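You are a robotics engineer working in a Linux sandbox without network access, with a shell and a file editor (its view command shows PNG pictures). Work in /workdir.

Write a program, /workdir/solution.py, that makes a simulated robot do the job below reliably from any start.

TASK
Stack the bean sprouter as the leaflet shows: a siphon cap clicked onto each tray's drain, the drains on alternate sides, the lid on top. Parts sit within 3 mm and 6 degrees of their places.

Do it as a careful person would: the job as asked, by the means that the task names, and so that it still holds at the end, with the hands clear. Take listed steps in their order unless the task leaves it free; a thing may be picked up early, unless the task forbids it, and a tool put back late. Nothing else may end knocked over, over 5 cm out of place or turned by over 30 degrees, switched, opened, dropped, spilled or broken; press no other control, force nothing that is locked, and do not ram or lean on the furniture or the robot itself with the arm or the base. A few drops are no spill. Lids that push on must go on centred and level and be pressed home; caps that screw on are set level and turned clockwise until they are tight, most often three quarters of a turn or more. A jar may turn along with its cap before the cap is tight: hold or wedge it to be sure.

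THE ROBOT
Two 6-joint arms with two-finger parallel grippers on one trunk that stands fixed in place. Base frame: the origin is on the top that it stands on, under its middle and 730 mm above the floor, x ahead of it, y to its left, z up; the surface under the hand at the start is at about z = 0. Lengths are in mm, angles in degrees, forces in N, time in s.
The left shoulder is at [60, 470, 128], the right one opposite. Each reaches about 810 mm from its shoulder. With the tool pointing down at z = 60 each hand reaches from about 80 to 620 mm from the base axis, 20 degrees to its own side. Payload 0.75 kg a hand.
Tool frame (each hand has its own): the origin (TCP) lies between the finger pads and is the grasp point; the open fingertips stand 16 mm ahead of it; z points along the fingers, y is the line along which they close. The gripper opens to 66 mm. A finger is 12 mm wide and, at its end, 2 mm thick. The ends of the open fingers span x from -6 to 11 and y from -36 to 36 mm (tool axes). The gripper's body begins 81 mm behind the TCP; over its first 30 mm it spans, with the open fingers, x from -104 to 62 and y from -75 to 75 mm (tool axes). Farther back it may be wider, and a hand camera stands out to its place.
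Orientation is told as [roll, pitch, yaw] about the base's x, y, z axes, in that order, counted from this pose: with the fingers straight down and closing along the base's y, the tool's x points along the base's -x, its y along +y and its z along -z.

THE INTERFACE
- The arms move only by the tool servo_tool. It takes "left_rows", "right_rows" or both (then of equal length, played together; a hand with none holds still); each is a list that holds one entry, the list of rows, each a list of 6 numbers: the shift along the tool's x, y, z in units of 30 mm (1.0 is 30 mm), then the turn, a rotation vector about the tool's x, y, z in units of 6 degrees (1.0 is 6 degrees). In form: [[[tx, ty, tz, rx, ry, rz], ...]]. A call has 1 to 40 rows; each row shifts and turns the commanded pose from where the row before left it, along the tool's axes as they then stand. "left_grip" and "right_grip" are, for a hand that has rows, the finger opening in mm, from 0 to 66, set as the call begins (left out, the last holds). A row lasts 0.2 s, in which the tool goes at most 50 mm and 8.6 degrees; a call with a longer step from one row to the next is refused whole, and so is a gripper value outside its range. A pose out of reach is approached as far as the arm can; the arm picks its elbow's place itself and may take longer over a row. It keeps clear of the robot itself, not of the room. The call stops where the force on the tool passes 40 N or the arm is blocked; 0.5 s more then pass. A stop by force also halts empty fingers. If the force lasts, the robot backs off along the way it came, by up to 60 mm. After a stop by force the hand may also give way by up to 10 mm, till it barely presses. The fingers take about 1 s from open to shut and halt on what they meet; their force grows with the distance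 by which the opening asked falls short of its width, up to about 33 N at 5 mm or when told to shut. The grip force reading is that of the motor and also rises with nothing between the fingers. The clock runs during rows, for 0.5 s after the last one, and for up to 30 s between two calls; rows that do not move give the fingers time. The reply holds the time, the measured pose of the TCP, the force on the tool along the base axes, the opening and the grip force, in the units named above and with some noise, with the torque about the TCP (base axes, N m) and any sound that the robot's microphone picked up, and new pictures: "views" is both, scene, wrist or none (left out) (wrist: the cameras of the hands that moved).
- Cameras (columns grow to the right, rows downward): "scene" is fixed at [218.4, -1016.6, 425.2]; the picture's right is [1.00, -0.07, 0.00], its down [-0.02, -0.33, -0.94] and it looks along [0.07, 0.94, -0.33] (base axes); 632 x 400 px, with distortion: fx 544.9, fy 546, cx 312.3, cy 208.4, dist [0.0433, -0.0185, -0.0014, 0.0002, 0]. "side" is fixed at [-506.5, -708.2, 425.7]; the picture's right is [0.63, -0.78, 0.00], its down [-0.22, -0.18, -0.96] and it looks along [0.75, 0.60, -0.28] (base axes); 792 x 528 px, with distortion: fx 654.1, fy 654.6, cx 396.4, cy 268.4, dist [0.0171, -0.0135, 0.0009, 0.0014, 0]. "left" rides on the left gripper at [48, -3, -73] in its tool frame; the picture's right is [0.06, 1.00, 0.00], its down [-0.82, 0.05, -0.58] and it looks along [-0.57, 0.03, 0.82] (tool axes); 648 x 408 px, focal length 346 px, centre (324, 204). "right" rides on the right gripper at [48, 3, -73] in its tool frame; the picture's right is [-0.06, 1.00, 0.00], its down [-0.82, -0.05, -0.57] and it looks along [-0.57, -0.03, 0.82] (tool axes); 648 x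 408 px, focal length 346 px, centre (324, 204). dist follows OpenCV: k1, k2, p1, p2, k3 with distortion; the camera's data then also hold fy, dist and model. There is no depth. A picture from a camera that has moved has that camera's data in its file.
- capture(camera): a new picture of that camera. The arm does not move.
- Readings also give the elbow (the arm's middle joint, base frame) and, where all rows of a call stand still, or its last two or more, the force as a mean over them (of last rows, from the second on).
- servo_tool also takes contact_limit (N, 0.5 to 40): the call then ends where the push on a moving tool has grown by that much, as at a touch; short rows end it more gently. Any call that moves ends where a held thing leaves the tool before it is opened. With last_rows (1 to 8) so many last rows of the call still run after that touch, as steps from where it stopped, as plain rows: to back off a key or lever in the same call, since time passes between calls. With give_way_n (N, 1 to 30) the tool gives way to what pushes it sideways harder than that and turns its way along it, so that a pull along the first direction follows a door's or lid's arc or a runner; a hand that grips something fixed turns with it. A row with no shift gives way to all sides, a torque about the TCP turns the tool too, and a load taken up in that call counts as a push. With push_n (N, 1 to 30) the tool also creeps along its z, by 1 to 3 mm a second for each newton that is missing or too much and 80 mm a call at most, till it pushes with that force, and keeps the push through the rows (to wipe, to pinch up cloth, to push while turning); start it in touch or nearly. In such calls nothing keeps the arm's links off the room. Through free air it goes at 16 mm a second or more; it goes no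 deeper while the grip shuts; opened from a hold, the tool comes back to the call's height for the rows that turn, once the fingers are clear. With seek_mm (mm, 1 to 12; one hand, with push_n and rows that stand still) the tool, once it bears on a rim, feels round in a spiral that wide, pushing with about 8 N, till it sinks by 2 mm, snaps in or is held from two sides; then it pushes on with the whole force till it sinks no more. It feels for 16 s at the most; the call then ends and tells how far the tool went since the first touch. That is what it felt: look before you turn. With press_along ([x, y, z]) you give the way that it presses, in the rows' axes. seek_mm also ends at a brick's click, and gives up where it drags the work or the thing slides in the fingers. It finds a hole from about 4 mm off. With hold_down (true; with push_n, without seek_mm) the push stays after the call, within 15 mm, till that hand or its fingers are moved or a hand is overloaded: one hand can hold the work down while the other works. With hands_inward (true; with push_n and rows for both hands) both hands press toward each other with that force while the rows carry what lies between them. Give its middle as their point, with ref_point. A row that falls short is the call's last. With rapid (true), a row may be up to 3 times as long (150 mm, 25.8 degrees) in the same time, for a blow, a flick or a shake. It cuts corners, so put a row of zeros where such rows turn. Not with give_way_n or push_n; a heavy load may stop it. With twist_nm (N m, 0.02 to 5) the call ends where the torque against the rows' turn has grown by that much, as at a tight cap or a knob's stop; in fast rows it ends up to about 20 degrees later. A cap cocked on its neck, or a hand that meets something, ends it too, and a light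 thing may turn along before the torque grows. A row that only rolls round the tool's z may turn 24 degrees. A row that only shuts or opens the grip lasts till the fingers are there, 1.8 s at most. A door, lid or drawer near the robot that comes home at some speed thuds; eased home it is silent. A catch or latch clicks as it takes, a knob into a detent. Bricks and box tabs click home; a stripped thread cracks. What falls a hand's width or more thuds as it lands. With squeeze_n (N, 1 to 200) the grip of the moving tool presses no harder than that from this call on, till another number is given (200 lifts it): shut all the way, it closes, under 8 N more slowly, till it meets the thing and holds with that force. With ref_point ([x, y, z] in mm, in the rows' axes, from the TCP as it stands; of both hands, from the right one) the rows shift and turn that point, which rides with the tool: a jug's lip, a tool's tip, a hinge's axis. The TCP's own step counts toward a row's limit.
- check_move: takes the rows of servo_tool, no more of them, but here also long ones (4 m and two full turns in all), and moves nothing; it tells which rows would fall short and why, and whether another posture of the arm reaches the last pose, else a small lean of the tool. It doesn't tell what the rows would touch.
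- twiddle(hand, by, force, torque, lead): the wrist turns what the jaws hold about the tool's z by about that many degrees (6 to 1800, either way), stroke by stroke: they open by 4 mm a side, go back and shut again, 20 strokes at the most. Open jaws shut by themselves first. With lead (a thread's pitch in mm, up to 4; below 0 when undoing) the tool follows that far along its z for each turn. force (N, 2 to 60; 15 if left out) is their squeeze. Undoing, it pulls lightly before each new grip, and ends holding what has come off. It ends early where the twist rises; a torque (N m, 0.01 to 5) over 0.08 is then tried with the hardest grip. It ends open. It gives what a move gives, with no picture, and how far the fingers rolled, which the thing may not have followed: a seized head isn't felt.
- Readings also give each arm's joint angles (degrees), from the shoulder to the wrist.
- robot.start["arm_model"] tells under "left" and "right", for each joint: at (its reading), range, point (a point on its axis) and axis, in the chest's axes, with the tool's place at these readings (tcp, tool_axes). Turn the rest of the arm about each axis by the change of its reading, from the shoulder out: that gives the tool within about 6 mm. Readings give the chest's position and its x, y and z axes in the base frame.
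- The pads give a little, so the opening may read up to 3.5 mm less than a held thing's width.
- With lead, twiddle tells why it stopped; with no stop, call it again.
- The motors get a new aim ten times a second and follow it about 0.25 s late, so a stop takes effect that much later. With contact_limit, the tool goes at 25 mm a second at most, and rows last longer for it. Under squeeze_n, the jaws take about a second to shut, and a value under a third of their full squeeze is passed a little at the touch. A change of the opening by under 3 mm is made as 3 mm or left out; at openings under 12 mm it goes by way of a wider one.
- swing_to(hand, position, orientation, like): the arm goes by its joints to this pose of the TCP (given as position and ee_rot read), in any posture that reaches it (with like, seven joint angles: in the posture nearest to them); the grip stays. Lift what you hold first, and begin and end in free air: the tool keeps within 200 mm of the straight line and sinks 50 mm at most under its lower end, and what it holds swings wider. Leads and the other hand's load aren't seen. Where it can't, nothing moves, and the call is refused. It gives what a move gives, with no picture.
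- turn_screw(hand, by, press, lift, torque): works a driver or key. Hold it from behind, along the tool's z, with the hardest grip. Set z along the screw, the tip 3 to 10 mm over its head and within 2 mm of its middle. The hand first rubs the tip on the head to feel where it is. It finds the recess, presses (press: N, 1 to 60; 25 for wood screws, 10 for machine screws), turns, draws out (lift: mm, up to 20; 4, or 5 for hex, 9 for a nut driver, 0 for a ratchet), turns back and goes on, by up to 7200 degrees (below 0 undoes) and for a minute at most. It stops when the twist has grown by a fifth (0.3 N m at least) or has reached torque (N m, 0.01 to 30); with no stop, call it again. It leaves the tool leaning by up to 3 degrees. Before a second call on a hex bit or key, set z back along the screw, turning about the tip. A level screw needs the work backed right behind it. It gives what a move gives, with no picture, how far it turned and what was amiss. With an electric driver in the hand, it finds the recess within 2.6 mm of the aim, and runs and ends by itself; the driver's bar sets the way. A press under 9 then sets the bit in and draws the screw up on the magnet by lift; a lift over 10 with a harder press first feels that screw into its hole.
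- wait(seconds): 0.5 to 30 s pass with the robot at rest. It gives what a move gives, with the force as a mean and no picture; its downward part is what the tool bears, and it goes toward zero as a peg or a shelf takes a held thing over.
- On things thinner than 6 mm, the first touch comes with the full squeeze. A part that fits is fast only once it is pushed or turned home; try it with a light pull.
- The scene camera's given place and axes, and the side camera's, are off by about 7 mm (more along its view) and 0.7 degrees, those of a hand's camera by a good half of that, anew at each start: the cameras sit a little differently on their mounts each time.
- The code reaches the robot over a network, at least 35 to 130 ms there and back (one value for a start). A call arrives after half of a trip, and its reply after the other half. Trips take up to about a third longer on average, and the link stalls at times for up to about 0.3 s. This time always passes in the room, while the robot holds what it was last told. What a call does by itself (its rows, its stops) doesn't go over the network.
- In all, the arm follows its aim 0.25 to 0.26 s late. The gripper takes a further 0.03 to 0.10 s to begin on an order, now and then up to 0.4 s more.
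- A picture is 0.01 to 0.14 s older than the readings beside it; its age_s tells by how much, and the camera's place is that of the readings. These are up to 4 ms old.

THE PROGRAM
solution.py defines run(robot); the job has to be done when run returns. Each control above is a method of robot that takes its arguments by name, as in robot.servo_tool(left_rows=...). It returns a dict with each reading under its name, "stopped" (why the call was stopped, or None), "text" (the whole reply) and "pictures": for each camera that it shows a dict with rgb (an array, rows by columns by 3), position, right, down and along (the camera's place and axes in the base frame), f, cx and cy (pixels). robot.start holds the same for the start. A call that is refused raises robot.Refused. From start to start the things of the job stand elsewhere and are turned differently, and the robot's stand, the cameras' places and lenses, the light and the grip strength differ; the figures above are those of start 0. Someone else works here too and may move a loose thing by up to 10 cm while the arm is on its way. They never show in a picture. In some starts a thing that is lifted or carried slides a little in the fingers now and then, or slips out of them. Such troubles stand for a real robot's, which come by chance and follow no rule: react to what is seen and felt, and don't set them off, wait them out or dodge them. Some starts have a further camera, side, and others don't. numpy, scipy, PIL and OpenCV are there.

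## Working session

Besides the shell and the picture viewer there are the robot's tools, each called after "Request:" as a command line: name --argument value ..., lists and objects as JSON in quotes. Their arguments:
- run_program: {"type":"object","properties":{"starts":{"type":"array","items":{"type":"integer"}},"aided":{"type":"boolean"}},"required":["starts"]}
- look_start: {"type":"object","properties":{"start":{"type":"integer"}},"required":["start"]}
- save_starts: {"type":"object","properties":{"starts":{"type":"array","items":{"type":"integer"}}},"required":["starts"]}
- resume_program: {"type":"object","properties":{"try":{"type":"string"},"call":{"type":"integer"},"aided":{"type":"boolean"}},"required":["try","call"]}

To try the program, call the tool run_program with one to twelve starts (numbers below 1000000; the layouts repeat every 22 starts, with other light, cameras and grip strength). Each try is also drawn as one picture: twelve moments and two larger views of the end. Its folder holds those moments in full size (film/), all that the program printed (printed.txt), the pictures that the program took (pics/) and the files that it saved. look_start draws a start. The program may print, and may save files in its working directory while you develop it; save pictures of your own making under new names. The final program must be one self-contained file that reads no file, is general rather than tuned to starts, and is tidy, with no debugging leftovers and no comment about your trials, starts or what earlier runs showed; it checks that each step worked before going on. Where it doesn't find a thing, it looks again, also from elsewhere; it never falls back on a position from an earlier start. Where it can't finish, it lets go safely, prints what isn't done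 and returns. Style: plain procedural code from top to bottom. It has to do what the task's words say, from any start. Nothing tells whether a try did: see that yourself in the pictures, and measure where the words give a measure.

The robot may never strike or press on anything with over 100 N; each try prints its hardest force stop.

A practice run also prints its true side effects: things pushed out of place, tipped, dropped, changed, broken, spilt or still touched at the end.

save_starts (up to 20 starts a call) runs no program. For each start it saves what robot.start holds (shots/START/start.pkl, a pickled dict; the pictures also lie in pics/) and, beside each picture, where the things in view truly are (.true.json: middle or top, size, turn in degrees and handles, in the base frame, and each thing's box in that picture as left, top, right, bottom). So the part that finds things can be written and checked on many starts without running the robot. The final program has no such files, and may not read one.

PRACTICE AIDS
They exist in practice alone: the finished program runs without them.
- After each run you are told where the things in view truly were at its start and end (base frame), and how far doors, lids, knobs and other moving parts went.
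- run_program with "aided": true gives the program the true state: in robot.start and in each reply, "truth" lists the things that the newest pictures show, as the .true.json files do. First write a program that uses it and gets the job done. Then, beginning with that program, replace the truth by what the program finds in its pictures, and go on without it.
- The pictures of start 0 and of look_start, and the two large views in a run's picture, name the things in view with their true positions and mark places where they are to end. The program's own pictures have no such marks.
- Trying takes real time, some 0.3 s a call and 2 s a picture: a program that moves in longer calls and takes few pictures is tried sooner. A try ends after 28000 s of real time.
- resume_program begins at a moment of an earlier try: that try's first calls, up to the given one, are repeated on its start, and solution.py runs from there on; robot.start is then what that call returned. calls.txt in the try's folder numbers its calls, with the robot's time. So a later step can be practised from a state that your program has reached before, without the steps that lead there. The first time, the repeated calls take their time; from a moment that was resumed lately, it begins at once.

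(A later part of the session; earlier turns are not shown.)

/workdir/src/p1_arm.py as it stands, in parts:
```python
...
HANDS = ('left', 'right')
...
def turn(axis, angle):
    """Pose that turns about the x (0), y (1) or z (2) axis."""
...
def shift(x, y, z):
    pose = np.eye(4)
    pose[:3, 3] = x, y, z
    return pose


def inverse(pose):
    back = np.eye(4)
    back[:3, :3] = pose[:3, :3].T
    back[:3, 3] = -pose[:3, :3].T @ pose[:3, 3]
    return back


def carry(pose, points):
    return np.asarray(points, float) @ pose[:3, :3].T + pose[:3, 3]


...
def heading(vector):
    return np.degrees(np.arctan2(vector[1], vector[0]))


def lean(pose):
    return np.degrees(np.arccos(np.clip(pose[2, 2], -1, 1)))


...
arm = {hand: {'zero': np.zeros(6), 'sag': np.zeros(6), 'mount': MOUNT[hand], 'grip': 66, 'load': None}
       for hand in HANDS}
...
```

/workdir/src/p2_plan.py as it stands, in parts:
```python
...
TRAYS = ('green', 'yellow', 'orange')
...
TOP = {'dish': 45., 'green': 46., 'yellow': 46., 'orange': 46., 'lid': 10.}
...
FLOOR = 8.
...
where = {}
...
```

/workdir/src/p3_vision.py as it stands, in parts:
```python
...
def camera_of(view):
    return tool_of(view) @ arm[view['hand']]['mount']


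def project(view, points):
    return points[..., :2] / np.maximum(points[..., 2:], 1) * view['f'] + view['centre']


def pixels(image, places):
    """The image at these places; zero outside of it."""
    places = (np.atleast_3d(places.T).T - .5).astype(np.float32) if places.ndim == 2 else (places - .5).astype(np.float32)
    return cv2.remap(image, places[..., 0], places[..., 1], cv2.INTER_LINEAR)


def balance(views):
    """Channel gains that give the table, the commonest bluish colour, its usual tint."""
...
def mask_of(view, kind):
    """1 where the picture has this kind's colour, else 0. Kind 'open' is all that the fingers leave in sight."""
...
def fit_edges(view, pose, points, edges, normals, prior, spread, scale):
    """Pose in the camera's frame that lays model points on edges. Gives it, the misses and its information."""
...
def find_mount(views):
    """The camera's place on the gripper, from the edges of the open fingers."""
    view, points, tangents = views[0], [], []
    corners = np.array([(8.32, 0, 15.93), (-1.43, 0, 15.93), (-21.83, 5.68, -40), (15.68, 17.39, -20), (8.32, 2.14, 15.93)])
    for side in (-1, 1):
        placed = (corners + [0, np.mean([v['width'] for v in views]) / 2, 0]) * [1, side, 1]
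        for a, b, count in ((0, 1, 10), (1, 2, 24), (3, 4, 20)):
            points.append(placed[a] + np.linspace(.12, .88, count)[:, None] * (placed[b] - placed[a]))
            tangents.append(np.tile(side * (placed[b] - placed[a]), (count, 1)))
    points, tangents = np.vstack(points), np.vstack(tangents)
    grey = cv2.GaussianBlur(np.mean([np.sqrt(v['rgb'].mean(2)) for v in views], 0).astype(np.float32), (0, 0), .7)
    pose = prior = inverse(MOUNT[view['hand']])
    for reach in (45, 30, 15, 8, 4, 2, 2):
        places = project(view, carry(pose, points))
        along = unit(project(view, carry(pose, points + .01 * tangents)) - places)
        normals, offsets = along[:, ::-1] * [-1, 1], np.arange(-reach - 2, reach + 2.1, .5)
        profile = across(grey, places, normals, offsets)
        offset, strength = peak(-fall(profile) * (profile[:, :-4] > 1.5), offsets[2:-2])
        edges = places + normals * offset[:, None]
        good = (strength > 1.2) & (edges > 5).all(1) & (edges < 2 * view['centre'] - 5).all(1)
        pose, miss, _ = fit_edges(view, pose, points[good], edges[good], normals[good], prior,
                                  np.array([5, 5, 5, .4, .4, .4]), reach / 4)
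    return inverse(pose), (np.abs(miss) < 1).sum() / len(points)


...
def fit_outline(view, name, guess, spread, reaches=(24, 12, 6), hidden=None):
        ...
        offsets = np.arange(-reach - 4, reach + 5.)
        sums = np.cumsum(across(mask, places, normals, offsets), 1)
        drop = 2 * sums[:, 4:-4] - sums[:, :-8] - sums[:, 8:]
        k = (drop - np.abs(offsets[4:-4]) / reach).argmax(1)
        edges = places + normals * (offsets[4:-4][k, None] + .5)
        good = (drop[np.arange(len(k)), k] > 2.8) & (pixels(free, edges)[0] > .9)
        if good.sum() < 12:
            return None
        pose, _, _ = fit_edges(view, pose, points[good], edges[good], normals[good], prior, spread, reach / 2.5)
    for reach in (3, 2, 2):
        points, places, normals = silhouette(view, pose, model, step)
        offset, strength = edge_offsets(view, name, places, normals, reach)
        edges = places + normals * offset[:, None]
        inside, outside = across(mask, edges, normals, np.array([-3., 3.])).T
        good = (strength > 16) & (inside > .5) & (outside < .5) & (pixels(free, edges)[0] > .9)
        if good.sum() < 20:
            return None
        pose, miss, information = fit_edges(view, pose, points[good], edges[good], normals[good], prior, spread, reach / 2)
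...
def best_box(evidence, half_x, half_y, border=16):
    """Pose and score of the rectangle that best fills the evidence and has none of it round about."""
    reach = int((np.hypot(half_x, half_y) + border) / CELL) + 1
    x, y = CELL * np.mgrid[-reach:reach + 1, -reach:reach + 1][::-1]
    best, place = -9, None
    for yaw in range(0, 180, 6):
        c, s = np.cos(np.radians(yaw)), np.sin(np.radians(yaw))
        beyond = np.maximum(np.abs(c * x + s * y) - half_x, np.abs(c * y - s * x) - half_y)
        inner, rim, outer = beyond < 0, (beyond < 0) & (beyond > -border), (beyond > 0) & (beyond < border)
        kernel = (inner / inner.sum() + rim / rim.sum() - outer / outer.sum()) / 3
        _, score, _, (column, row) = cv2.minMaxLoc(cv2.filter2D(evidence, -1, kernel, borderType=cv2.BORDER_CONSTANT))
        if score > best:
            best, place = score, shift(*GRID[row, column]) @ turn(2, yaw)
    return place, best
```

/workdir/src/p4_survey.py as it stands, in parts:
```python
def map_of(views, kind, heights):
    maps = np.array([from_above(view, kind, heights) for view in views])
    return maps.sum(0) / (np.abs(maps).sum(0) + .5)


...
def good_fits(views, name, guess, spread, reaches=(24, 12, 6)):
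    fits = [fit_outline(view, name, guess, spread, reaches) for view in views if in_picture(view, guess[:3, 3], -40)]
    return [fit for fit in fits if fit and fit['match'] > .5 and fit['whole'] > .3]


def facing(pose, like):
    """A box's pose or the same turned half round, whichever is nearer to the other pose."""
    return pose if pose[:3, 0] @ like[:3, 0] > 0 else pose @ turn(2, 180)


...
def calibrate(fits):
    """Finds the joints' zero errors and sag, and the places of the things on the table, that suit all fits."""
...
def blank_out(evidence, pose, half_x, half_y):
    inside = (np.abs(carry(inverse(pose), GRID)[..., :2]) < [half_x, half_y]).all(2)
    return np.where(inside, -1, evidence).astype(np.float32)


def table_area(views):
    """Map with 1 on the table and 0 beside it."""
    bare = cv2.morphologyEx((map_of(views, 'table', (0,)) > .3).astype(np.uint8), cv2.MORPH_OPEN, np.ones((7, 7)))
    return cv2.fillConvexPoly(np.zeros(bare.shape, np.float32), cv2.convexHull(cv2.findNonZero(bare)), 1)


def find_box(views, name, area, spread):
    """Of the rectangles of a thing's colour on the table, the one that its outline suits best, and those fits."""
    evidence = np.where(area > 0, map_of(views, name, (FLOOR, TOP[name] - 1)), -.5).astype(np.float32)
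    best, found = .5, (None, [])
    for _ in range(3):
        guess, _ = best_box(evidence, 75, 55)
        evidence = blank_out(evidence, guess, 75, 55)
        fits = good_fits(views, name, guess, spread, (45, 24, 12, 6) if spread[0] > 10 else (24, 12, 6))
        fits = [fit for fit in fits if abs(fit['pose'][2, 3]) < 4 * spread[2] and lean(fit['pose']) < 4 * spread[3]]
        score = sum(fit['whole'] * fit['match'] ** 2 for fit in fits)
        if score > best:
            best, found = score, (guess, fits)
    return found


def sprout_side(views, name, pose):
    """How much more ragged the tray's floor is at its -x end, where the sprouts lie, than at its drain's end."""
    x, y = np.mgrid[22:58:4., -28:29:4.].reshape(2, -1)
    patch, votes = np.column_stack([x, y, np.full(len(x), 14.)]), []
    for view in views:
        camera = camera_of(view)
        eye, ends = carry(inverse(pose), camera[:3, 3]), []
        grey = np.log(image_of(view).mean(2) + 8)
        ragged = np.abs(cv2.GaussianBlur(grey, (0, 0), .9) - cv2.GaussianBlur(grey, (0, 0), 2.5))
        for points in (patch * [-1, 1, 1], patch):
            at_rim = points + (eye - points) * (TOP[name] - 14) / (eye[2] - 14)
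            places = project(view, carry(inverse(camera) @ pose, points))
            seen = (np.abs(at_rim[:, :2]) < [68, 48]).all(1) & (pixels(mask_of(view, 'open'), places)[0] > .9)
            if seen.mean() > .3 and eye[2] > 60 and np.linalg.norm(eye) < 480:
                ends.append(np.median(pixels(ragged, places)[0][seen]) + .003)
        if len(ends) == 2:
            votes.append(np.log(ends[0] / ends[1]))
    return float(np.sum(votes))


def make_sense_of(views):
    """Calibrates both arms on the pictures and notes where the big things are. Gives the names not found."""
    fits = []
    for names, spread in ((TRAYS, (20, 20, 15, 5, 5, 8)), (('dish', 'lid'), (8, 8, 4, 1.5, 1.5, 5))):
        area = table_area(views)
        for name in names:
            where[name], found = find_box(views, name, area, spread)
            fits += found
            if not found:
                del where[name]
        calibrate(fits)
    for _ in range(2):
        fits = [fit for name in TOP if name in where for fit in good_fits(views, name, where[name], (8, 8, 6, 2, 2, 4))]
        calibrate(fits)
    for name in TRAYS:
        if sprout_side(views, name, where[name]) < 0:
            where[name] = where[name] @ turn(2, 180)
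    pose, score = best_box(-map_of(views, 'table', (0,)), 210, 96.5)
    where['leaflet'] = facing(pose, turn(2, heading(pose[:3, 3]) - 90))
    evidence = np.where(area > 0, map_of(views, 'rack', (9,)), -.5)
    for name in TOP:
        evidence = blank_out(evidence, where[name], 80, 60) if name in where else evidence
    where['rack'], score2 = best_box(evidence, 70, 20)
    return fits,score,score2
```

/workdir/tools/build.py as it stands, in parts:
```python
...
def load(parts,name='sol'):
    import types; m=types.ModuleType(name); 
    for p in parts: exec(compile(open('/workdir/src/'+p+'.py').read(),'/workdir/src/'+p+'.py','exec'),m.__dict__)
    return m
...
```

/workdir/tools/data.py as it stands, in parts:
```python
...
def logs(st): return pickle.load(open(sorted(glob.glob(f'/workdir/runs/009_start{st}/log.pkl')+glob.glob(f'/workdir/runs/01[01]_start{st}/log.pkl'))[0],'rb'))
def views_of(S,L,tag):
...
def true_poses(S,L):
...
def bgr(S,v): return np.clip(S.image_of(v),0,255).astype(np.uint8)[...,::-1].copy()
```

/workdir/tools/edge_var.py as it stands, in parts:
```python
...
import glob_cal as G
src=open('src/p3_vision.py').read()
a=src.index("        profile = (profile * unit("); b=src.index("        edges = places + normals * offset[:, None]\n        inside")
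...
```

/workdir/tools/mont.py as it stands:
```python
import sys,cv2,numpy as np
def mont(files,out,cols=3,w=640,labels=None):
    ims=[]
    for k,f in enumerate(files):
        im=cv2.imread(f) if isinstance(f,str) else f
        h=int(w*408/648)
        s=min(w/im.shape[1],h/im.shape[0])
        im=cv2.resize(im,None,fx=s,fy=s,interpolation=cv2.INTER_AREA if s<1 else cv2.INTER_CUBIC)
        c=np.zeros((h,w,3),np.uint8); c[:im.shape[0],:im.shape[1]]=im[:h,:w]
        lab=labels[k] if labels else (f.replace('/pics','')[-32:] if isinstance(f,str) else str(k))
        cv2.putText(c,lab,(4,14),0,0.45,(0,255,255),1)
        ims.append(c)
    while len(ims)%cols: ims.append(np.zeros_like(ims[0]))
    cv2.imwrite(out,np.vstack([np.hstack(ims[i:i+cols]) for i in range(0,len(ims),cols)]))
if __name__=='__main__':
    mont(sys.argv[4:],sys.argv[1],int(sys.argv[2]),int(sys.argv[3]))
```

```bash
cd /workdir && ls runs/016_start3/pics | head -40; cat runs/016_start3/calls.txt | tail -28 | cut -c1-200; python3 - <<'E'
import pickle
L=pickle.load(open('runs/016_start3/log.pkl','rb'))
print(L[17]['r']['text']); print([k for k in L[17]['r']])
E
```

```text
146_left.json
146_left.png
147_right.json
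147_right.png
153_right.json
153_right.png
166_left.json
166_left.png
167_right.json
167_right.png
170_left.json
170_left.png
171_right.json
171_right.png
114 225.9 s capture
115 229.8 s servo_tool
116 231.6 s servo_tool
117 233.2 s servo_tool
118 233.2 s capture
119 233.3 s capture
120 235.3 s servo_tool
121 236.3 s servo_tool
122 237.2 s servo_tool
123 238.2 s servo_tool
124 239.2 s servo_tool
125 239.2 s capture
126 240.9 s servo_tool
127 242.4 s servo_tool
128 243.6 s servo_tool
129 244.8 s servo_tool
130 245.9 s servo_tool
131 247.1 s servo_tool
132 248.3 s servo_tool
133 249.5 s servo_tool
134 250.7 s servo_tool
135 252.0 s servo_tool
136 253.0 s servo_tool
137 253.0 s capture
138 253.1 s capture
139 255.7 s servo_tool
140 255.7 s capture
141 255.8 s capture
clock: 248.3
left_position: [297.0, 132.6, 237.5]
left_ee_rot: [0.8, -23.6, -92.4]
left_contact_force: [-1.0, -1.0, 0.5]
left_wrist_torque: [-0.02, -0.06, 0.03]
left_grip_width: 65.9
left_grip_force: 0.0
left_joint angles: [47.3, -1.7, 0.0, 93.5, 16.7, 71.3, -48.0]
left_elbow: [93.8, 432.8, 430.1]
right_position: [311.1, -38.8, 87.2]
right_ee_rot: [2.8, 0.0, 108.9]
right_contact_force: [2.1, 2.2, 14.6]
right_wrist_torque: [-0.49, 0.18, 0.0]
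right_grip_width: 0.0
right_grip_force: 17.1
right_joint angles: [59.1, 32.9, 0.0, 68.8, 1.7, 80.5, -50.2]
right_elbow: [168.8, -287.0, 348.0]
right joints allow a turn about the tool's z of: [220.0, -120.0]
chest position: [0.0, -0.3, 128.1]
chest axes: [[1.0, 0.0, 0.0001], [0.0, 1.0, 0.0], [-0.0001, 0.0, 1.0]]
heard: snap
['stopped', 'text', 'clock', 'left_position', 'left_ee_rot', 'left_contact_force', 'left_wrist_torque', 'left_grip_width', 'left_grip_force', 'left_joint angles', 'left_elbow', 'right_position', 'right_ee_rot', 'right_contact_force', 'right_wrist_torque', 'right_grip_width', 'right_grip_force', 'right_joint angles', 'right_elbow', "right joints allow a turn about the tool's z of", 'chest position', 'chest axes', 'heard', 'truth', 'pictures']
```

View /workdir/runs/016_start3/film.png

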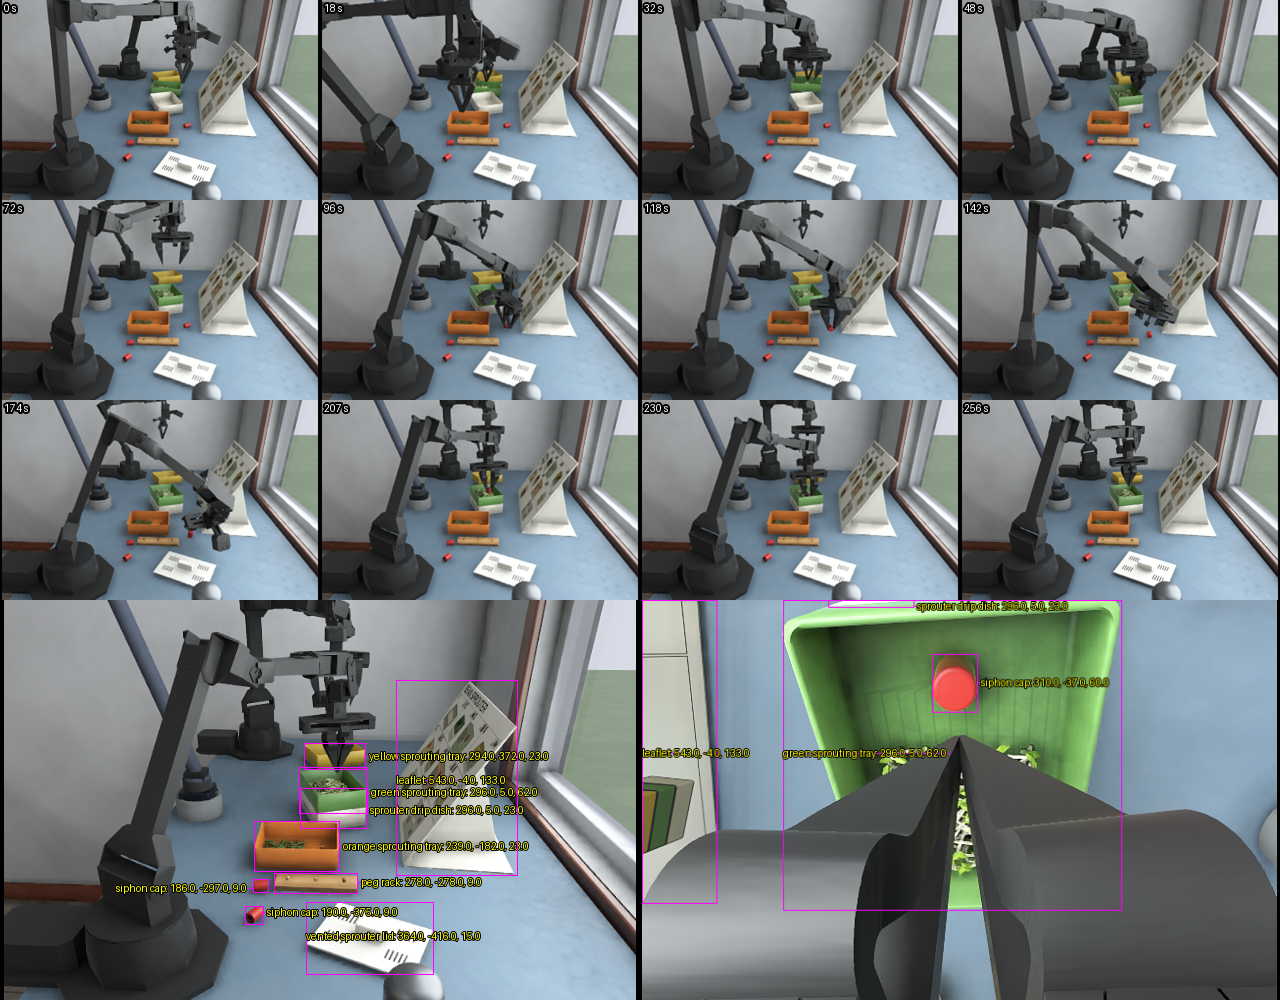

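```bash
cd /workdir
python3 - <<'E'
import pickle,numpy as np
np.set_printoptions(suppress=True,precision=1,linewidth=170)
L=pickle.load(open('runs/015_start3/log.pkl','rb'))
for k in range(88,len(L)):
    e=L[k]; r=e['r']
    t=r.get('truth') or []
    caps=[(x['centre'],{kk:v for kk,v in x.items() if kk in('tilt','lean','size')}) for x in t if 'cap' in x['name'] and x['centre'][2]>30]
    g=[(x['centre'],x['yaw']) for x in t if 'green' in x['name']]
    print(k,e['name'],{a:v for a,v in e['args'].items() if 'rows' not in a and a!='views'},r.get('right_position'),r.get('right_contact_force'),caps,g,r.get('stopped'))
print(L[-1]['r'].get('truth'))
for k in range(88,len(L)):
    if 'seek_mm' in L[k]['args'] or 'push_n' in L[k]['args']: print([l for l in L[k]['r']['text'].split('\n') if not l.startswith(('left','right_','chest'))])
E
ls runs/015_start3/pics | tail -32
```

```text
88 servo_tool {} [390.5, -236.3, 50.8] [2.6, 2.7, -8.0] [([390.0, -233.0, 36.0], {'size': [18.0, 18.0, 23.0], 'tilt': 0})] [([295.0, 4.0, 62.0], -71.0)] None
89 servo_tool {} [310.8, -43.4, 132.0] [-10.8, -18.7, -5.5] [([310.0, -38.0, 118.0], {'size': [18.0, 18.0, 23.0], 'tilt': 0})] [([295.0, 4.0, 62.0], -71.0)] None
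90 capture {'camera': 'right'} None None [([310.0, -38.0, 118.0], {'size': [18.0, 18.0, 23.0], 'tilt': 0})] [([295.0, 4.0, 62.0], -71.0)] None
91 capture {'camera': 'left'} None None [([310.0, -38.0, 118.0], {'size': [18.0, 18.0, 23.0], 'tilt': 0})] [([295.0, 4.0, 62.0], -71.0)] None
92 servo_tool {} [310.8, -44.1, 114.9] [2.4, 3.1, 5.7] [([309.0, -38.0, 101.0], {'size': [18.0, 18.0, 23.0], 'tilt': 0})] [([295.0, 4.0, 62.0], -71.0)] None
93 servo_tool {} [312.1, -43.8, 111.4] [0.5, 1.1, 5.8] [([310.0, -38.0, 97.0], {'size': [18.0, 18.0, 23.0], 'tilt': 0})] [([295.0, 4.0, 62.0], -71.0)] None
94 servo_tool {} [312.3, -44.0, 109.1] [-4.9, -7.0, 1.5] [([311.0, -38.0, 95.0], {'size': [18.0, 18.0, 23.0], 'tilt': 0})] [([295.0, 4.0, 62.0], -71.0)] None
95 servo_tool {} [312.2, -43.9, 109.3] [-2.1, -3.9, -7.7] [([311.0, -38.0, 95.0], {'size': [18.0, 18.0, 23.0], 'tilt': 0})] [([295.0, 4.0, 62.0], -71.0)] None
96 servo_tool {} [311.9, -44.1, 110.4] [-0.9, -2.3, -7.8] [([310.0, -38.0, 96.0], {'size': [18.0, 18.0, 23.0], 'tilt': 0})] [([295.0, 4.0, 62.0], -71.0)] None
97 servo_tool {} [311.8, -42.6, 112.3] [13.1, 20.4, 2.8] [([311.0, -37.0, 98.0], {'size': [18.0, 18.0, 23.0], 'tilt': 1})] [([295.0, 4.0, 62.0], -71.0)] None
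98 servo_tool {} [309.9, -42.0, 112.4] [-2.9, -7.1, -0.1] [([308.0, -36.0, 98.0], {'size': [18.0, 18.0, 23.0], 'tilt': 0})] [([295.0, 4.0, 62.0], -71.0)] None
99 servo_tool {} [311.2, -43.3, 111.7] [-5.3, -7.0, 0.1] [([310.0, -38.0, 97.0], {'size': [18.0, 18.0, 23.0], 'tilt': 0})] [([295.0, 4.0, 62.0], -71.0)] None
100 servo_tool {} [311.9, -43.7, 111.5] [-0.5, -0.8, 3.3] [([310.0, -38.0, 97.0], {'size': [18.0, 18.0, 23.0], 'tilt': 0})] [([295.0, 4.0, 62.0], -71.0)] None
101 capture {'camera': 'right'} None None [([310.0, -38.0, 97.0], {'size': [18.0, 18.0, 23.0], 'tilt': 0})] [([295.0, 4.0, 62.0], -71.0)] None
102 servo_tool {} [311.4, -46.1, 99.1] [1.8, 2.7, 6.3] [([310.0, -40.0, 85.0], {'size': [18.0, 18.0, 23.0], 'tilt': 0})] [([295.0, 4.0, 62.0], -71.0)] None
103 servo_tool {} [311.1, -45.3, 95.4] [2.4, 2.6, 5.9] [([310.0, -40.0, 81.0], {'size': [18.0, 18.0, 23.0], 'tilt': 0})] [([295.0, 4.0, 62.0], -71.0)] None
104 servo_tool {} [311.1, -44.6, 92.8] [11.1, 17.0, 1.4] [([309.0, -39.0, 79.0], {'size': [18.0, 18.0, 23.0], 'tilt': 0})] [([295.0, 4.0, 62.0], -71.0)] None
105 servo_tool {} [311.6, -43.5, 92.9] [1.0, -1.1, -6.2] [([310.0, -38.0, 79.0], {'size': [18.0, 18.0, 23.0], 'tilt': 1})] [([295.0, 4.0, 62.0], -71.0)] None
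106 servo_tool {} [311.4, -43.4, 94.2] [4.2, 4.1, -5.0] [([310.0, -37.0, 80.0], {'size': [18.0, 18.0, 23.0], 'tilt': 1})] [([295.0, 4.0, 62.0], -71.0)] None
107 servo_tool {} [311.5, -43.2, 94.7] [1.2, 1.5, -7.6] [([310.0, -37.0, 81.0], {'size': [18.0, 18.0, 23.0], 'tilt': 1})] [([295.0, 4.0, 62.0], -71.0)] None
108 capture {'camera': 'right'} None None [([310.0, -37.0, 81.0], {'size': [18.0, 18.0, 23.0], 'tilt': 1})] [([295.0, 4.0, 62.0], -71.0)] None
109 capture {'camera': 'left'} None None [([310.0, -37.0, 81.0], {'size': [18.0, 18.0, 23.0], 'tilt': 1})] [([295.0, 4.0, 62.0], -71.0)] None
110 servo_tool {} [311.9, -42.0, 90.5] [-7.1, -12.3, -1.9] [([311.0, -36.0, 76.0], {'size': [18.0, 18.0, 23.0], 'tilt': 1})] [([295.0, 4.0, 62.0], -71.0)] None
111 servo_tool {} [311.9, -42.8, 88.3] [-9.7, -15.2, 1.9] [([310.0, -37.0, 74.0], {'size': [18.0, 18.0, 23.0], 'tilt': 0})] [([295.0, 4.0, 62.0], -71.0)] None
112 servo_tool {} [312.0, -42.6, 88.2] [-10.4, -16.5, 3.8] [([310.0, -37.0, 74.0], {'size': [18.0, 18.0, 23.0], 'tilt': 1})] [([295.0, 4.0, 62.0], -71.0)] None
113 capture {'camera': 'right'} None None [([310.0, -37.0, 74.0], {'size': [18.0, 18.0, 23.0], 'tilt': 1})] [([295.0, 4.0, 62.0], -71.0)] None
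114 capture {'camera': 'left'} None None [([310.0, -37.0, 74.0], {'size': [18.0, 18.0, 23.0], 'tilt': 1})] [([295.0, 4.0, 62.0], -71.0)] None
115 servo_tool {'push_n': 10, 'seek_mm': 4} [310.3, -40.3, 80.6] [2.0, 2.5, 1.2] [([309.0, -36.0, 68.0], {'size': [18.0, 18.0, 23.0], 'tilt': 21})] [([295.0, 4.0, 62.0], -71.0)] stopped in row 3 (right hand): it sank and bears again, or is held from two sides; the commanded pose is now the measured one
116 capture {'camera': 'right'} None None [([309.0, -36.0, 68.0], {'size': [18.0, 18.0, 23.0], 'tilt': 21})] [([295.0, 4.0, 62.0], -71.0)] None
117 capture {'camera': 'left'} None None [([309.0, -36.0, 68.0], {'size': [18.0, 18.0, 23.0], 'tilt': 21})] [([295.0, 4.0, 62.0], -71.0)] None
118 servo_tool {'push_n': 15} [311.4, -38.7, 79.4] [4.1, 7.6, 18.2] [([310.0, -34.0, 68.0], {'size': [18.0, 18.0, 23.0], 'tilt': 21})] [([297.0, 6.0, 62.0], -71.0)] None
119 servo_tool {'push_n': 22} [311.1, -37.6, 74.1] [2.8, 4.8, 25.4] [([310.0, -34.0, 68.0], {'size': [18.0, 18.0, 23.0], 'tilt': 19})] [([297.0, 6.0, 62.0], -71.0)] None
120 servo_tool {'push_n': 30} [311.2, -37.0, 64.3] [2.4, 3.9, 30.9] [([311.0, -36.0, 62.0], {'size': [18.0, 18.0, 23.0], 'tilt': 6})] [([296.0, 6.0, 62.0], -71.0)] None
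121 capture {'camera': 'right'} None None [([311.0, -36.0, 62.0], {'size': [18.0, 18.0, 23.0], 'tilt': 6})] [([296.0, 6.0, 62.0], -71.0)] None
122 capture {'camera': 'left'} None None [([311.0, -36.0, 62.0], {'size': [18.0, 18.0, 23.0], 'tilt': 6})] [([296.0, 6.0, 62.0], -71.0)] None
123 servo_tool {'right_grip': 28.0} [316.3, -35.6, 64.6] [3.4, 1.8, 24.8] [([311.0, -36.0, 62.0], {'size': [18.0, 18.0, 23.0], 'tilt': 5})] [([296.0, 6.0, 62.0], -71.0)] None
124 servo_tool {} [316.4, -35.3, 65.2] [-8.5, -12.9, -2.7] [([311.0, -36.0, 63.0], {'size': [18.0, 18.0, 23.0], 'tilt': 4})] [([296.0, 6.0, 62.0], -71.0)] stopped in row 3 (right hand): the force on the tool passed its limit at 48 N (the readings are from after the stop); the commanded pose is now the measured one
[{'name': 'sprouter drip dish', 'centre': [296.0, 5.0, 23.0], 'size': [150.0, 110.0, 45.0], 'yaw': -71.0, 'tilt': 0, 'foot_top_z': [0.0, 45.0]}, {'name': 'green sprouting tray', 'centre': [296.0, 6.0, 62.0], 'size': [150.0, 110.0, 46.0], 'yaw': -71.0, 'tilt': 0, 'foot_top_z': [39.0, 85.0]}, {'name': 'yellow sprouting tray', 'centre': [294.0, 372.0, 23.0], 'size': [150.0, 110.0, 46.0], 'yaw': -156.0, 'tilt': 0, 'foot_top_z': [0.0, 46.0]}, {'name': 'orange sprouting tray', 'centre': [239.0, -182.0, 23.0], 'size': [150.0, 110.0, 46.0], 'yaw': 1.0, 'tilt': 0, 'foot_top_z': [0.0, 46.0]}, {'name': 'vented sprouter lid', 'centre': [364.0, -416.0, 15.0], 'size': [150.0, 110.0, 30.0], 'yaw': 157.0, 'tilt': 0, 'foot_top_z': [0.0, 30.0]}, {'name': 'siphon cap', 'centre': [186.0, -297.0, 9.0], 'size': [18.0, 18.0, 23.0], 'yaw': -163.0, 'tilt': 90, 'foot_top_z': [0.0, 18.0]}, {'name': 'siphon cap', 'centre': [311.0, -36.0, 63.0], 'size': [18.0, 18.0, 23.0], 'yaw': -2.0, 'tilt': 4, 'foot_top_z': [50.0, 75.0]}, {'name': 'siphon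 cap', 'centre': [190.0, -375.0, 9.0], 'size': [18.0, 18.0, 23.0], 'yaw': 62.0, 'tilt': 90, 'foot_top_z': [0.0, 18.0]}, {'name': 'leaflet', 'centre': [543.0, -4.0, 133.0], 'size': [420.0, 193.0, 265.0], 'yaw': -94.0, 'tilt': 0, 'foot_top_z': [0.0, 265.0]}, {'name': 'peg rack', 'centre': [278.0, -278.0, 9.0], 'size': [40.0, 140.0, 17.0], 'yaw': -90.0, 'tilt': 0, 'foot_top_z': [0.0, 17.0]}]
['clock: 229.8', "right joints allow a turn about the tool's z of: [220.0, -120.0]", 'the right tool went since the first touch: [-1.6, 0.7, -6.0]', 'stopped in row 3 (right hand): it sank and bears again, or is held from two sides; the commanded pose is now the measured one']
['clock: 231.6', "right joints allow a turn about the tool's z of: [220.0, -120.0]"]
['clock: 233.1', "right joints allow a turn about the tool's z of: [220.0, -120.0]"]
['clock: 234.7', "right joints allow a turn about the tool's z of: [220.0, -120.0]"]
048_right.json
048_right.png
051_right.json
051_right.png
056_right.json
056_right.png
082_right.json
082_right.png
102_right.json
102_right.png
114_right.json
114_right.png
115_left.json
115_left.png
126_right.json
126_right.png
134_right.json
134_right.png
135_left.json
135_left.png
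139_right.json
139_right.png
140_left.json
140_left.png
143_right.json
143_right.png
144_left.json
144_left.png
148_right.json
148_right.png
149_left.json
149_left.png
```

```bash
cd /workdir && python3 - <<'E'
import cv2,numpy as np
fs=['048','051','056','082','102','114','126','139','143','148']
out=[]
for f in fs:
    im=cv2.imread('runs/015_start3/pics/%s_right.png'%f)
    b,g,r=[im[...,i].astype(int) for i in range(3)]
    m=((r>1.6*g)&(r>1.6*b)&(r>60)).astype(np.uint8)
    n,l,s,c=cv2.connectedComponentsWithStats(m)
    k=1+np.argmin([np.hypot(*(c[i]-[324,170]))+(1e4 if s[i,4]<150 else 0) for i in range(1,n)])
    x,y=c[k].astype(int); R=62
    p=cv2.copyMakeBorder(im,R,R,R,R,0)[y:y+2*R,x:x+2*R]
    p=cv2.resize(p,(300,300),interpolation=cv2.INTER_CUBIC); cv2.putText(p,f,(5,20),0,.6,(255,255,255),2); out.append(p)
cv2.imwrite('tmp/a.png',np.vstack([np.hstack(out[:5]),np.hstack(out[5:])]))
E
```

```text
(no output)
```

View /workdir/tmp/a.png

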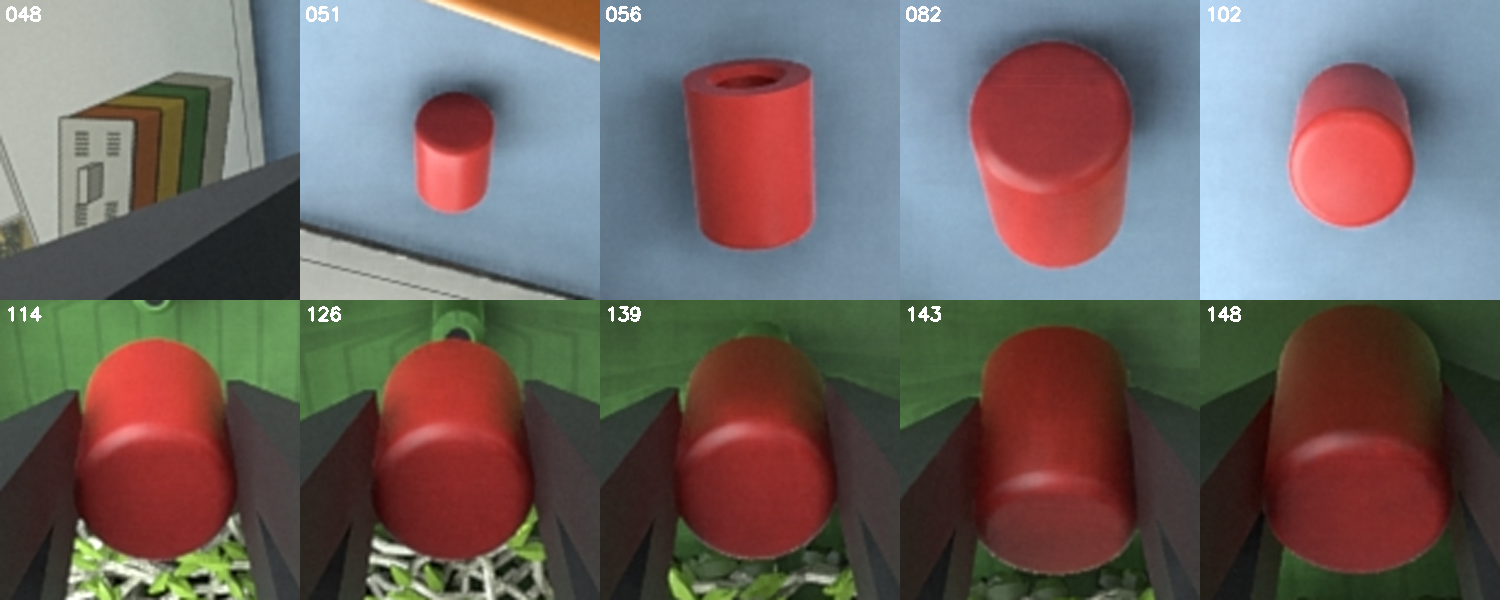

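```bash
cd /workdir && cat tools/data.py tools/build.py tools/ev_caps.py tools/ev_survey.py; ls runs | awk -F_ '{print $1}' | uniq -c | tr '\n' ' '; cat runs/015_start3/printed.txt | head -40
```

```text
import sys,glob,pickle,time; sys.path.insert(0,'/workdir/tools')
import numpy as np, cv2
from build import load
from mont import mont
np.set_printoptions(suppress=True,precision=2,linewidth=170)
cv2.setNumThreads(1)
def logs(st): return pickle.load(open(sorted(glob.glob(f'/workdir/runs/009_start{st}/log.pkl')+glob.glob(f'/workdir/runs/01[01]_start{st}/log.pkl'))[0],'rb'))
def views_of(S,L,tag):
    V=[]
    for e in L:
        if e['tag']!=tag: continue
        S.reading.update(e['r'])
        for h in e['r']['pictures']:
            if len(e['args'][h+'_rows'][0])==40 and np.abs(e['args'][h+'_rows'][0][-1]).max()>1e-6: continue
            V.append(S.view_of(h,e['r']))
    return V
def true_poses(S,L):
    out={}; k=0; T=[]
    for e in L:
        for t in e['r'].get('truth',[]):
            if not any(u['name']==t['name'] and np.allclose(u['centre'],t['centre'],atol=3) for u in T): T.append(t)
    for t in T:
        for n in ('dish','green','yellow','orange','lid','rack','leaflet'):
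            if n in t['name']: out[n]=S.shift(*t['centre'][:2],0)@S.turn(2,t['yaw']+(90 if n=='rack' else 0))
        if 'siphon' in t['name']: out['cap%d'%k]=t; k+=1
    return out
def bgr(S,v): return np.clip(S.image_of(v),0,255).astype(np.uint8)[...,::-1].copy()
import sys
def build(parts,out='/workdir/solution.py'):
    s=''.join(open('/workdir/src/'+p+'.py').read() for p in parts); open(out,'w').write(s); return s
def load(parts,name='sol'):
    import types; m=types.ModuleType(name); 
    for p in parts: exec(compile(open('/workdir/src/'+p+'.py').read(),'/workdir/src/'+p+'.py','exec'),m.__dict__)
    return m
if __name__=='__main__': build(sys.argv[1:])
import sys; sys.path.insert(0,'tools')
from data import *
for st in [int(a) for a in sys.argv[1:]] or range(22):
    S=load(['p1_arm','p2_plan','p3_vision','p4_survey','p4b_caps']); D=pickle.load(open(f'tmp/sv{st}.pkl','rb')); S.arm.update(D['arm']); S.where.update(D['where']); L=logs(st); V=views_of(S,L,'survey'); C=views_of(S,L,'cap'); T=true_poses(S,L); t0=time.time(); s=''
    caps=[T[n] for n in T if n.startswith('cap')]
    for p in S.red_places(V):
        f=S.fit_cap(V,p); t=min(caps,key=lambda t:np.linalg.norm(t['centre']-p))
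        if np.linalg.norm(t['centre']-p)>20: s+=' FALSE%s%s'%(p,f is not None); continue
        if f is None: s+=' NONE'; continue
        g=S.fit_cap(C,f[0][:3,3])
        s+=' |%3.0f%3.0f%3.0f y%4.0f p%3.0f v%.1f'%(*(f[0][:3,3]-t['centre']),S.wrap(S.heading(f[0][:3,2])-t['yaw']),90-S.lean(f[0]),f[1])
        s+=' c --' if g is None else ' c z%3.0f y%4.0f p%3.0f v%.1f'%(g[0][2,3]-t['centre'][2],S.wrap(S.heading(g[0][:3,2])-t['yaw']),90-S.lean(g[0]),g[1])
    print(st,s,'%.0fs'%(time.time()-t0))
import sys; sys.path.insert(0,'tools')
from data import *
out={}
for st in [int(a) for a in sys.argv[1:]] or range(22):
    S=load(['p1_arm','p2_plan','p3_vision','p4_survey']); L=logs(st); V=views_of(S,L,'survey'); T=true_poses(S,L); t0=time.time()
    for h in S.HANDS:
        W=[v for v in V if v['hand']==h]; S.arm[h]['gain']=S.balance(W); m,f=S.find_mount(W); S.arm[h]['mount']=m
    fits,s1,s2=S.make_sense_of(V); s=''
    for n in ('dish','green','yellow','orange','lid','rack','leaflet'):
        if n not in S.where or n not in T: s+=f' {n[0]}:--'; continue
        w=S.where[n]; w=S.facing(w,T[n]) if n in('dish','lid','rack') else w
        s+=' %s:%4.1f %4.1f %4.1f'%(n[0],*(w[:2,3]-T[n][:2,3]),S.wrap(S.heading(w[:3,0])-S.heading(T[n][:3,0])))
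    print(st,s,[sum(f['view']['hand']==h for f in fits) for h in S.HANDS],'mis %.1f %.0f'%(np.median([f['misfit'] for f in fits]),max(f['misfit'] for f in fits)),'%.1f %.1f'%(s1,s2),[round(S.sprout_side(V,n,S.where[n])) for n in S.TRAYS],'%.0fs'%(time.time()-t0))
    pickle.dump(dict(arm=S.arm,where=S.where,fits=[{**f,'view':{k:f['view'][k] for k in('hand','q','f','centre')}} for f in fits]),open(f'tmp/sv{st}.pkl','wb'))
      1 002       1 004       1 005       4 006       2 007       2 008       1 009      11 010      10 011       1 012       1 013       1 014       1 015       1 016 4 look green [-0.3 -0.6  1.6  0.8  0.3 -0.3] 0.74 0.68
6 above [-1.7 -0.8 -1.  -0.1  0.1  0. ] 0.83 0.21
11 at grasp [ 0.2  0.4  0.7 -0.1  0.1  0.4]
12 grip 2.5
15 ref [-0.8 -0.7  0.7 -0.  -0.4  0.2] 0.73 0.71
17 hover [-2.8  3.3 27.4  0.8  0.4  0.5] 0.61 gap 28.6
21 near [ 0.7  1.  12.5  0.1 -0.7 -0.1] 0.68 gap 13.6
25 near [ 0.4  0.2 12.   0.4 -0.7 -0.3] 0.64 gap 13.3
29 down [-0.7 -0.4 -0.3 -0.  -0.3 -0.1] 0.84 gap 0.2
32 after [-0.8 -0.1 -0.2  0.1 -0.8 -0.2] 0.87 gap 0.9
37 tray [ 0.8 -0.9 -0.2  0.5 -0.4 -0.2]
37 cap0 [ 389.8 -165.6   10.6]
39 inspect [-0.4 -0.1 -0.8  0.3  0.7  0. ] vote 0.78 1.0
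43 above cap [0.2 0.8 0.1] axis [-50.4 -26.5   1.7] vote -0.00 0.93
48 at grasp [-0.8  0.2  0.6 -0.1  0.  -0.1]
49 grip 17.1
57 put [ 0.8  0.1 -1.8 -0.3  0.   0. ]
63 above cap [-3.  -0.2  0.3] axis [  0.5 -57.    1. ] vote 1.56 0.98
68 at grasp [-0.1 -1.  -0.   0.1  0.  -0.1]
69 grip 16.7
74 put [-0.1 -0.5  1.1  0.2  0.  -0.2]
79 above cap [ 0.1 -0.9  0.7] axis [ 0.2  0.2 57. ] vote 1.41 0.98
85 at grasp [ 0.6 -0.1  0.6  0.   0.1  0.1]
86 grip 17.1
101 in hand (array([ 1.1,  0.1,  0.4, -0.5,  0.2,  0.6]), np.float64(0.825), np.float64(0.3793103448275862))
109 hover [-0.3 -0.  -5.5] [1.2, 1.5, -7.6] None []
112 lowered [-0.8 -0.7  1. ] [-10.4, -16.5, 3.8] None []
115 seek [-3.7  0.3  8.6] [2.0, 2.5, 1.2] stopped in row 3 (right hand): it sank and bears again, or is held from two sides; the commanded pose is now the measured one []
clock: 229.8
left_position: [296.7, 132.1, 237.4]
left_ee_rot: [0.9, -23.6, -92.5]
left_contact_force: [-1.1, -0.2, -0.1]
left_mean force: [-1.97, 2.21, 0.23]
left_wrist_torque: [-0.08, -0.17, 0.08]
left_grip_width: 65.9
left_grip_force: 0.1
left_joint angles: [47.4, -1.7, 0.0, 93.5, 16.7, 71.2, -47.9]
left_elbow: [94.1, 433.0, 430.1]
right_position: [310.3, -40.3, 80.6]
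right_ee_rot: [2.5, -0.3, 
```

```bash
cd /workdir && cp -r src tmp/src_v1 && python3 - <<'E'
import re
s=open('src/p4_survey.py').read()
i=s.index('def find_box('); j=s.index('def sprout_side(')
s=s[:i]+'''def find_box(views, name, area, spread, z=0.):
    """Of the rectangles of a thing's colour at this height, the one that its outline suits best: score, pose and fits."""
    evidence = np.where(area > 0, map_of(views, name, (z + FLOOR, z + TOP[name] - 1)), -.5).astype(np.float32)
    best = .5, None, []
    for _ in range(3):
        guess = shift(0, 0, z) @ best_box(evidence, 75, 55)
        evidence = blank_out(evidence, guess, 75, 55)
        fits = good_fits(views, name, guess, spread, (45, 24, 12, 6) if spread[0] > 10 else (24, 12, 6))
        fits = [fit for fit in fits if abs(fit['pose'][2, 3] - z) < 4 * spread[2] and lean(fit['pose']) < 4 * spread[3]]
        score = sum(map(merit, fits))
        if score > best[0]:
            best = score, guess, fits
    return best


'''+s[j:]
s=s.replace('''def facing(pose, like):''','''def merit(fit):
    return fit['whole'] * fit['match'] ** 2


def facing(pose, like):''')
i=s.index('def make_sense_of(')
s=s[:i]+'''def note_rack(views, area):
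    evidence = np.where(area > 0, map_of(views, 'rack', (9,)), -.5)
    for name in TOP:
        evidence = blank_out(evidence, where[name], 80, 60) if name in where else evidence
    where['rack'] = best_box(evidence, 70, 20)


def make_sense_of(views):
    """Calibrates both arms on the pictures and notes where the big things are."""
    for hand in HANDS:
        own = [view for view in views if view['hand'] == hand]
        arm[hand]['gain'] = balance(own)
        arm[hand]['mount'] = find_mount(own)
    fits = []
    for names, spread in ((TRAYS, (20, 20, 15, 5, 5, 8)), (('dish', 'lid'), (8, 8, 4, 1.5, 1.5, 5))):
        area = table_area(views)
        for name in names:
            _, where[name], found = find_box(views, name, area, spread)
            fits += found
            if not found:
                del where[name]
        calibrate(fits)
    for _ in range(2):
        calibrate([fit for name in TOP if name in where for fit in good_fits(views, name, where[name], (8, 8, 6, 2, 2, 4))])
    for name in TRAYS:
        if name in where and sprout_side(views, name, where[name]) < 0:
            where[name] = where[name] @ turn(2, 180)
    pose = best_box(-map_of(views, 'table', (0,)), 210, 96.5)
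    where['leaflet'] = facing(pose, turn(2, heading(pose[:3, 3]) - 90))
    note_rack(views, area)


def bare_share(view, pose, half_x, half_y, z):
    """The share of a rectangle in whose place the view shows bare table."""
    x, y = np.mgrid[-1:1:15j, -1:1:11j].reshape(2, -1)
    seen = carry(inverse(camera_of(view)) @ pose, np.column_stack([x * half_x, y * half_y, z + 0 * x]))
    bare = pixels(mask_of(view, 'table') * mask_of(view, 'open'), project(view, seen))[0]
    return np.mean(bare * (seen[:, 2] > 20) * (seen[:, 2] < 450))
'''
open('src/p4_survey.py','w').write(s)
s=open('src/p3_vision.py').read()
s=s.replace("    return inverse(pose), (np.abs(miss) < 1).sum() / len(points)","    return inverse(pose)")
s=s.replace("        pose, miss, _ = fit_edges(view, pose, points[good], edges[good], normals[good], prior,\n                                  np.array","        pose, _, _ = fit_edges(view, pose, points[good], edges[good], normals[good], prior,\n                               np.array")
s=s.replace('"""Pose and score of the rectangle','"""Pose of the rectangle').replace("    return place, best\n","    return place\n")
open('src/p3_vision.py','w').write(s)
E
cat > tools/ev_bare.py <<'E'
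import sys; sys.path.insert(0,'tools')
from data import *
for st in range(22):
    S=load(['p1_arm','p2_plan','p3_vision','p4_survey','p4b_caps']); D=pickle.load(open(f'tmp/sv{st}.pkl','rb')); S.arm.update(D['arm']); S.where.update(D['where']); L=logs(st); V=views_of(S,L,'survey')+views_of(S,L,'cap'); T=true_poses(S,L)
    o={n:max(S.bare_share(v,S.where[n],*((65,45,S.TOP[n]*.7) if n!='rack' else (60,11,8))) for v in V) for n in list(S.TOP)+['rack']}
    print(st,' '.join('%s %.2f'%i for i in o.items()),'rack err',(S.where['rack'][:2,3]-T['rack'][:2,3]).round(0),round((S.heading(S.where['rack'][:3,0])-S.heading(T['rack'][:3,0])+90)%180-90))
E
export OMP_NUM_THREADS=1; time python3 tools/ev_bare.py
```

```text
0 dish 0.00 green 0.00 yellow 0.00 orange 0.00 lid 0.00 rack 0.00 rack err [6. 6.] 0
1 dish 0.00 green 0.00 yellow 0.00 orange 0.00 lid 0.00 rack 0.00 rack err [ 9. -1.] -1
2 dish 0.00 green 0.00 yellow 0.00 orange 0.00 lid 0.01 rack 0.00 rack err [-2.  0.] 0
3 dish 0.00 green 0.00 yellow 0.00 orange 0.00 lid 0.00 rack 0.00 rack err [6. 2.] 0
4 dish 0.00 green 0.00 yellow 0.00 orange 0.00 lid 0.00 rack 0.00 rack err [-2.  2.] 0
5 dish 0.38 green 0.00 yellow 0.00 orange 0.00 lid 0.00 rack 0.00 rack err [ 2. -2.] 0
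6 dish 0.00 green 0.00 yellow 0.00 orange 0.00 lid 0.00 rack 0.00 rack err [-2. -2.] 0
7 dish 0.00 green 0.00 yellow 0.00 orange 0.00 lid 0.00 rack 0.00 rack err [6. 2.] 0
8 dish 0.00 green 0.00 yellow 0.00 orange 0.00 lid 0.00 rack 0.00 rack err [ 9. -2.] -2
9 dish 0.00 green 0.00 yellow 0.00 orange 0.00 lid 0.00 rack 0.00 rack err [6. 2.] 0
10 dish 0.16 green 0.00 yellow 0.00 orange 0.00 lid 0.00 rack 0.00 rack err [-2.  2.] 0
11 dish 0.00 green 0.00 yellow 0.00 orange 0.00 lid 0.00 rack 0.00 rack err [-9.  4.] 2
12 dish 0.00 green 0.00 yellow 0.00 orange 0.00 lid 0.00 rack 0.00 rack err [6. 0.] 0
13 dish 0.00 green 0.00 yellow 0.00 orange 0.00 lid 0.00 rack 0.00 rack err [-2. -2.] 0
14 dish 0.00 green 0.00 yellow 0.00 orange 0.00 lid 0.00 rack 0.00 rack err [6. 2.] 0
15 dish 0.00 green 0.00 yellow 0.00 orange 0.00 lid 0.00 rack 0.00 rack err [4. 4.] 4
16 dish 0.00 green 0.00 yellow 0.00 orange 0.00 lid 0.00 rack 0.00 rack err [-7. -3.] -1
17 dish 0.25 green 0.00 yellow 0.00 orange 0.00 lid 0.69 rack 0.00 rack err [-2. -2.] -4
18 dish 0.00 green 0.00 yellow 0.00 orange 0.00 lid 0.49 rack 0.00 rack err [4. 5.] 3
19 dish 0.00 green 0.00 yellow 0.00 orange 0.00 lid 0.00 rack 0.00 rack err [0. 0.] -1
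20 dish 0.00 green 0.00 yellow 0.00 orange 0.00 lid 0.00 rack 0.00 rack err [6. 2.] 0
21 dish 0.00 green 0.00 yellow 0.00 orange 0.00 lid 0.00 rack 0.00 rack err [ 2. -2.] 0
real	0m5.204s
user	0m4.491s
sys	0m0.527s
```

```bash
cd /workdir && cat > tmp/t.py <<'E'
import sys; sys.path.insert(0,'tools')
from data import *
out=[]
for st,n in ((5,'dish'),(10,'dish'),(17,'dish'),(17,'lid'),(18,'lid')):
    S=load(['p1_arm','p2_plan','p3_vision','p4_survey','p4b_caps']); D=pickle.load(open(f'tmp/sv{st}.pkl','rb')); S.arm.update(D['arm']); S.where.update(D['where']); L=logs(st); V=views_of(S,L,'survey')+views_of(S,L,'cap')
    sh=[S.bare_share(v,S.where[n],65,45,S.TOP[n]*.7) for v in V]; v=V[int(np.argmax(sh))]; print(st,n,np.round(sh,1))
    im=bgr(S,v); x, y = np.mgrid[-1:1:15j, -1:1:11j].reshape(2, -1)
    seen = S.carry(S.inverse(S.camera_of(v)) @ S.where[n], np.column_stack([x * 65, y * 45, S.TOP[n]*.7 + 0 * x])); P=S.project(v,seen); b=S.pixels(S.mask_of(v,'table')*S.mask_of(v,'open'),P)[0]
    for p,bb in zip(P,b): cv2.circle(im,tuple(int(a) for a in p),2,(0,0,255) if bb>.5 else (0,255,0),-1)
    out.append(cv2.resize(im,(486,306)))
out.append(out[0]*0)
cv2.imwrite('tmp/a.png',np.vstack([np.hstack(out[:3]),np.hstack(out[3:])]))
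E
python3 tmp/t.py
```

```text
5 dish [0.  0.  0.  0.  0.  0.3 0.  0.  0.  0.4 0.  0.  0.  0.  0.  0.  0.  0.  0.  0.  0.  0.  0.  0.  0.  0.  0.  0. ]
10 dish [0.  0.  0.  0.  0.  0.  0.  0.2 0.  0.  0.  0.  0.  0.  0.  0.  0.  0.  0.  0.  0.  0.  0.  0.  0.  0.  0.  0. ]
17 dish [0.  0.  0.  0.  0.  0.2 0.  0.  0.  0.  0.  0.  0.  0.  0.  0.  0.  0.  0.  0.  0.  0.  0.  0.  0.  0.  0. ]
17 lid [0.  0.  0.  0.  0.  0.  0.  0.  0.1 0.  0.  0.7 0.7 0.3 0.3 0.5 0.1 0.2 0.  0.  0.  0.5 0.  0.3 0.  0.1 0.1]
18 lid [0.  0.  0.  0.  0.  0.  0.  0.  0.  0.  0.  0.2 0.5 0.5 0.1 0.  0.  0.  0.  0.  0.  0.4 0.1 0.  0.4 0.  0.  0. ]
```

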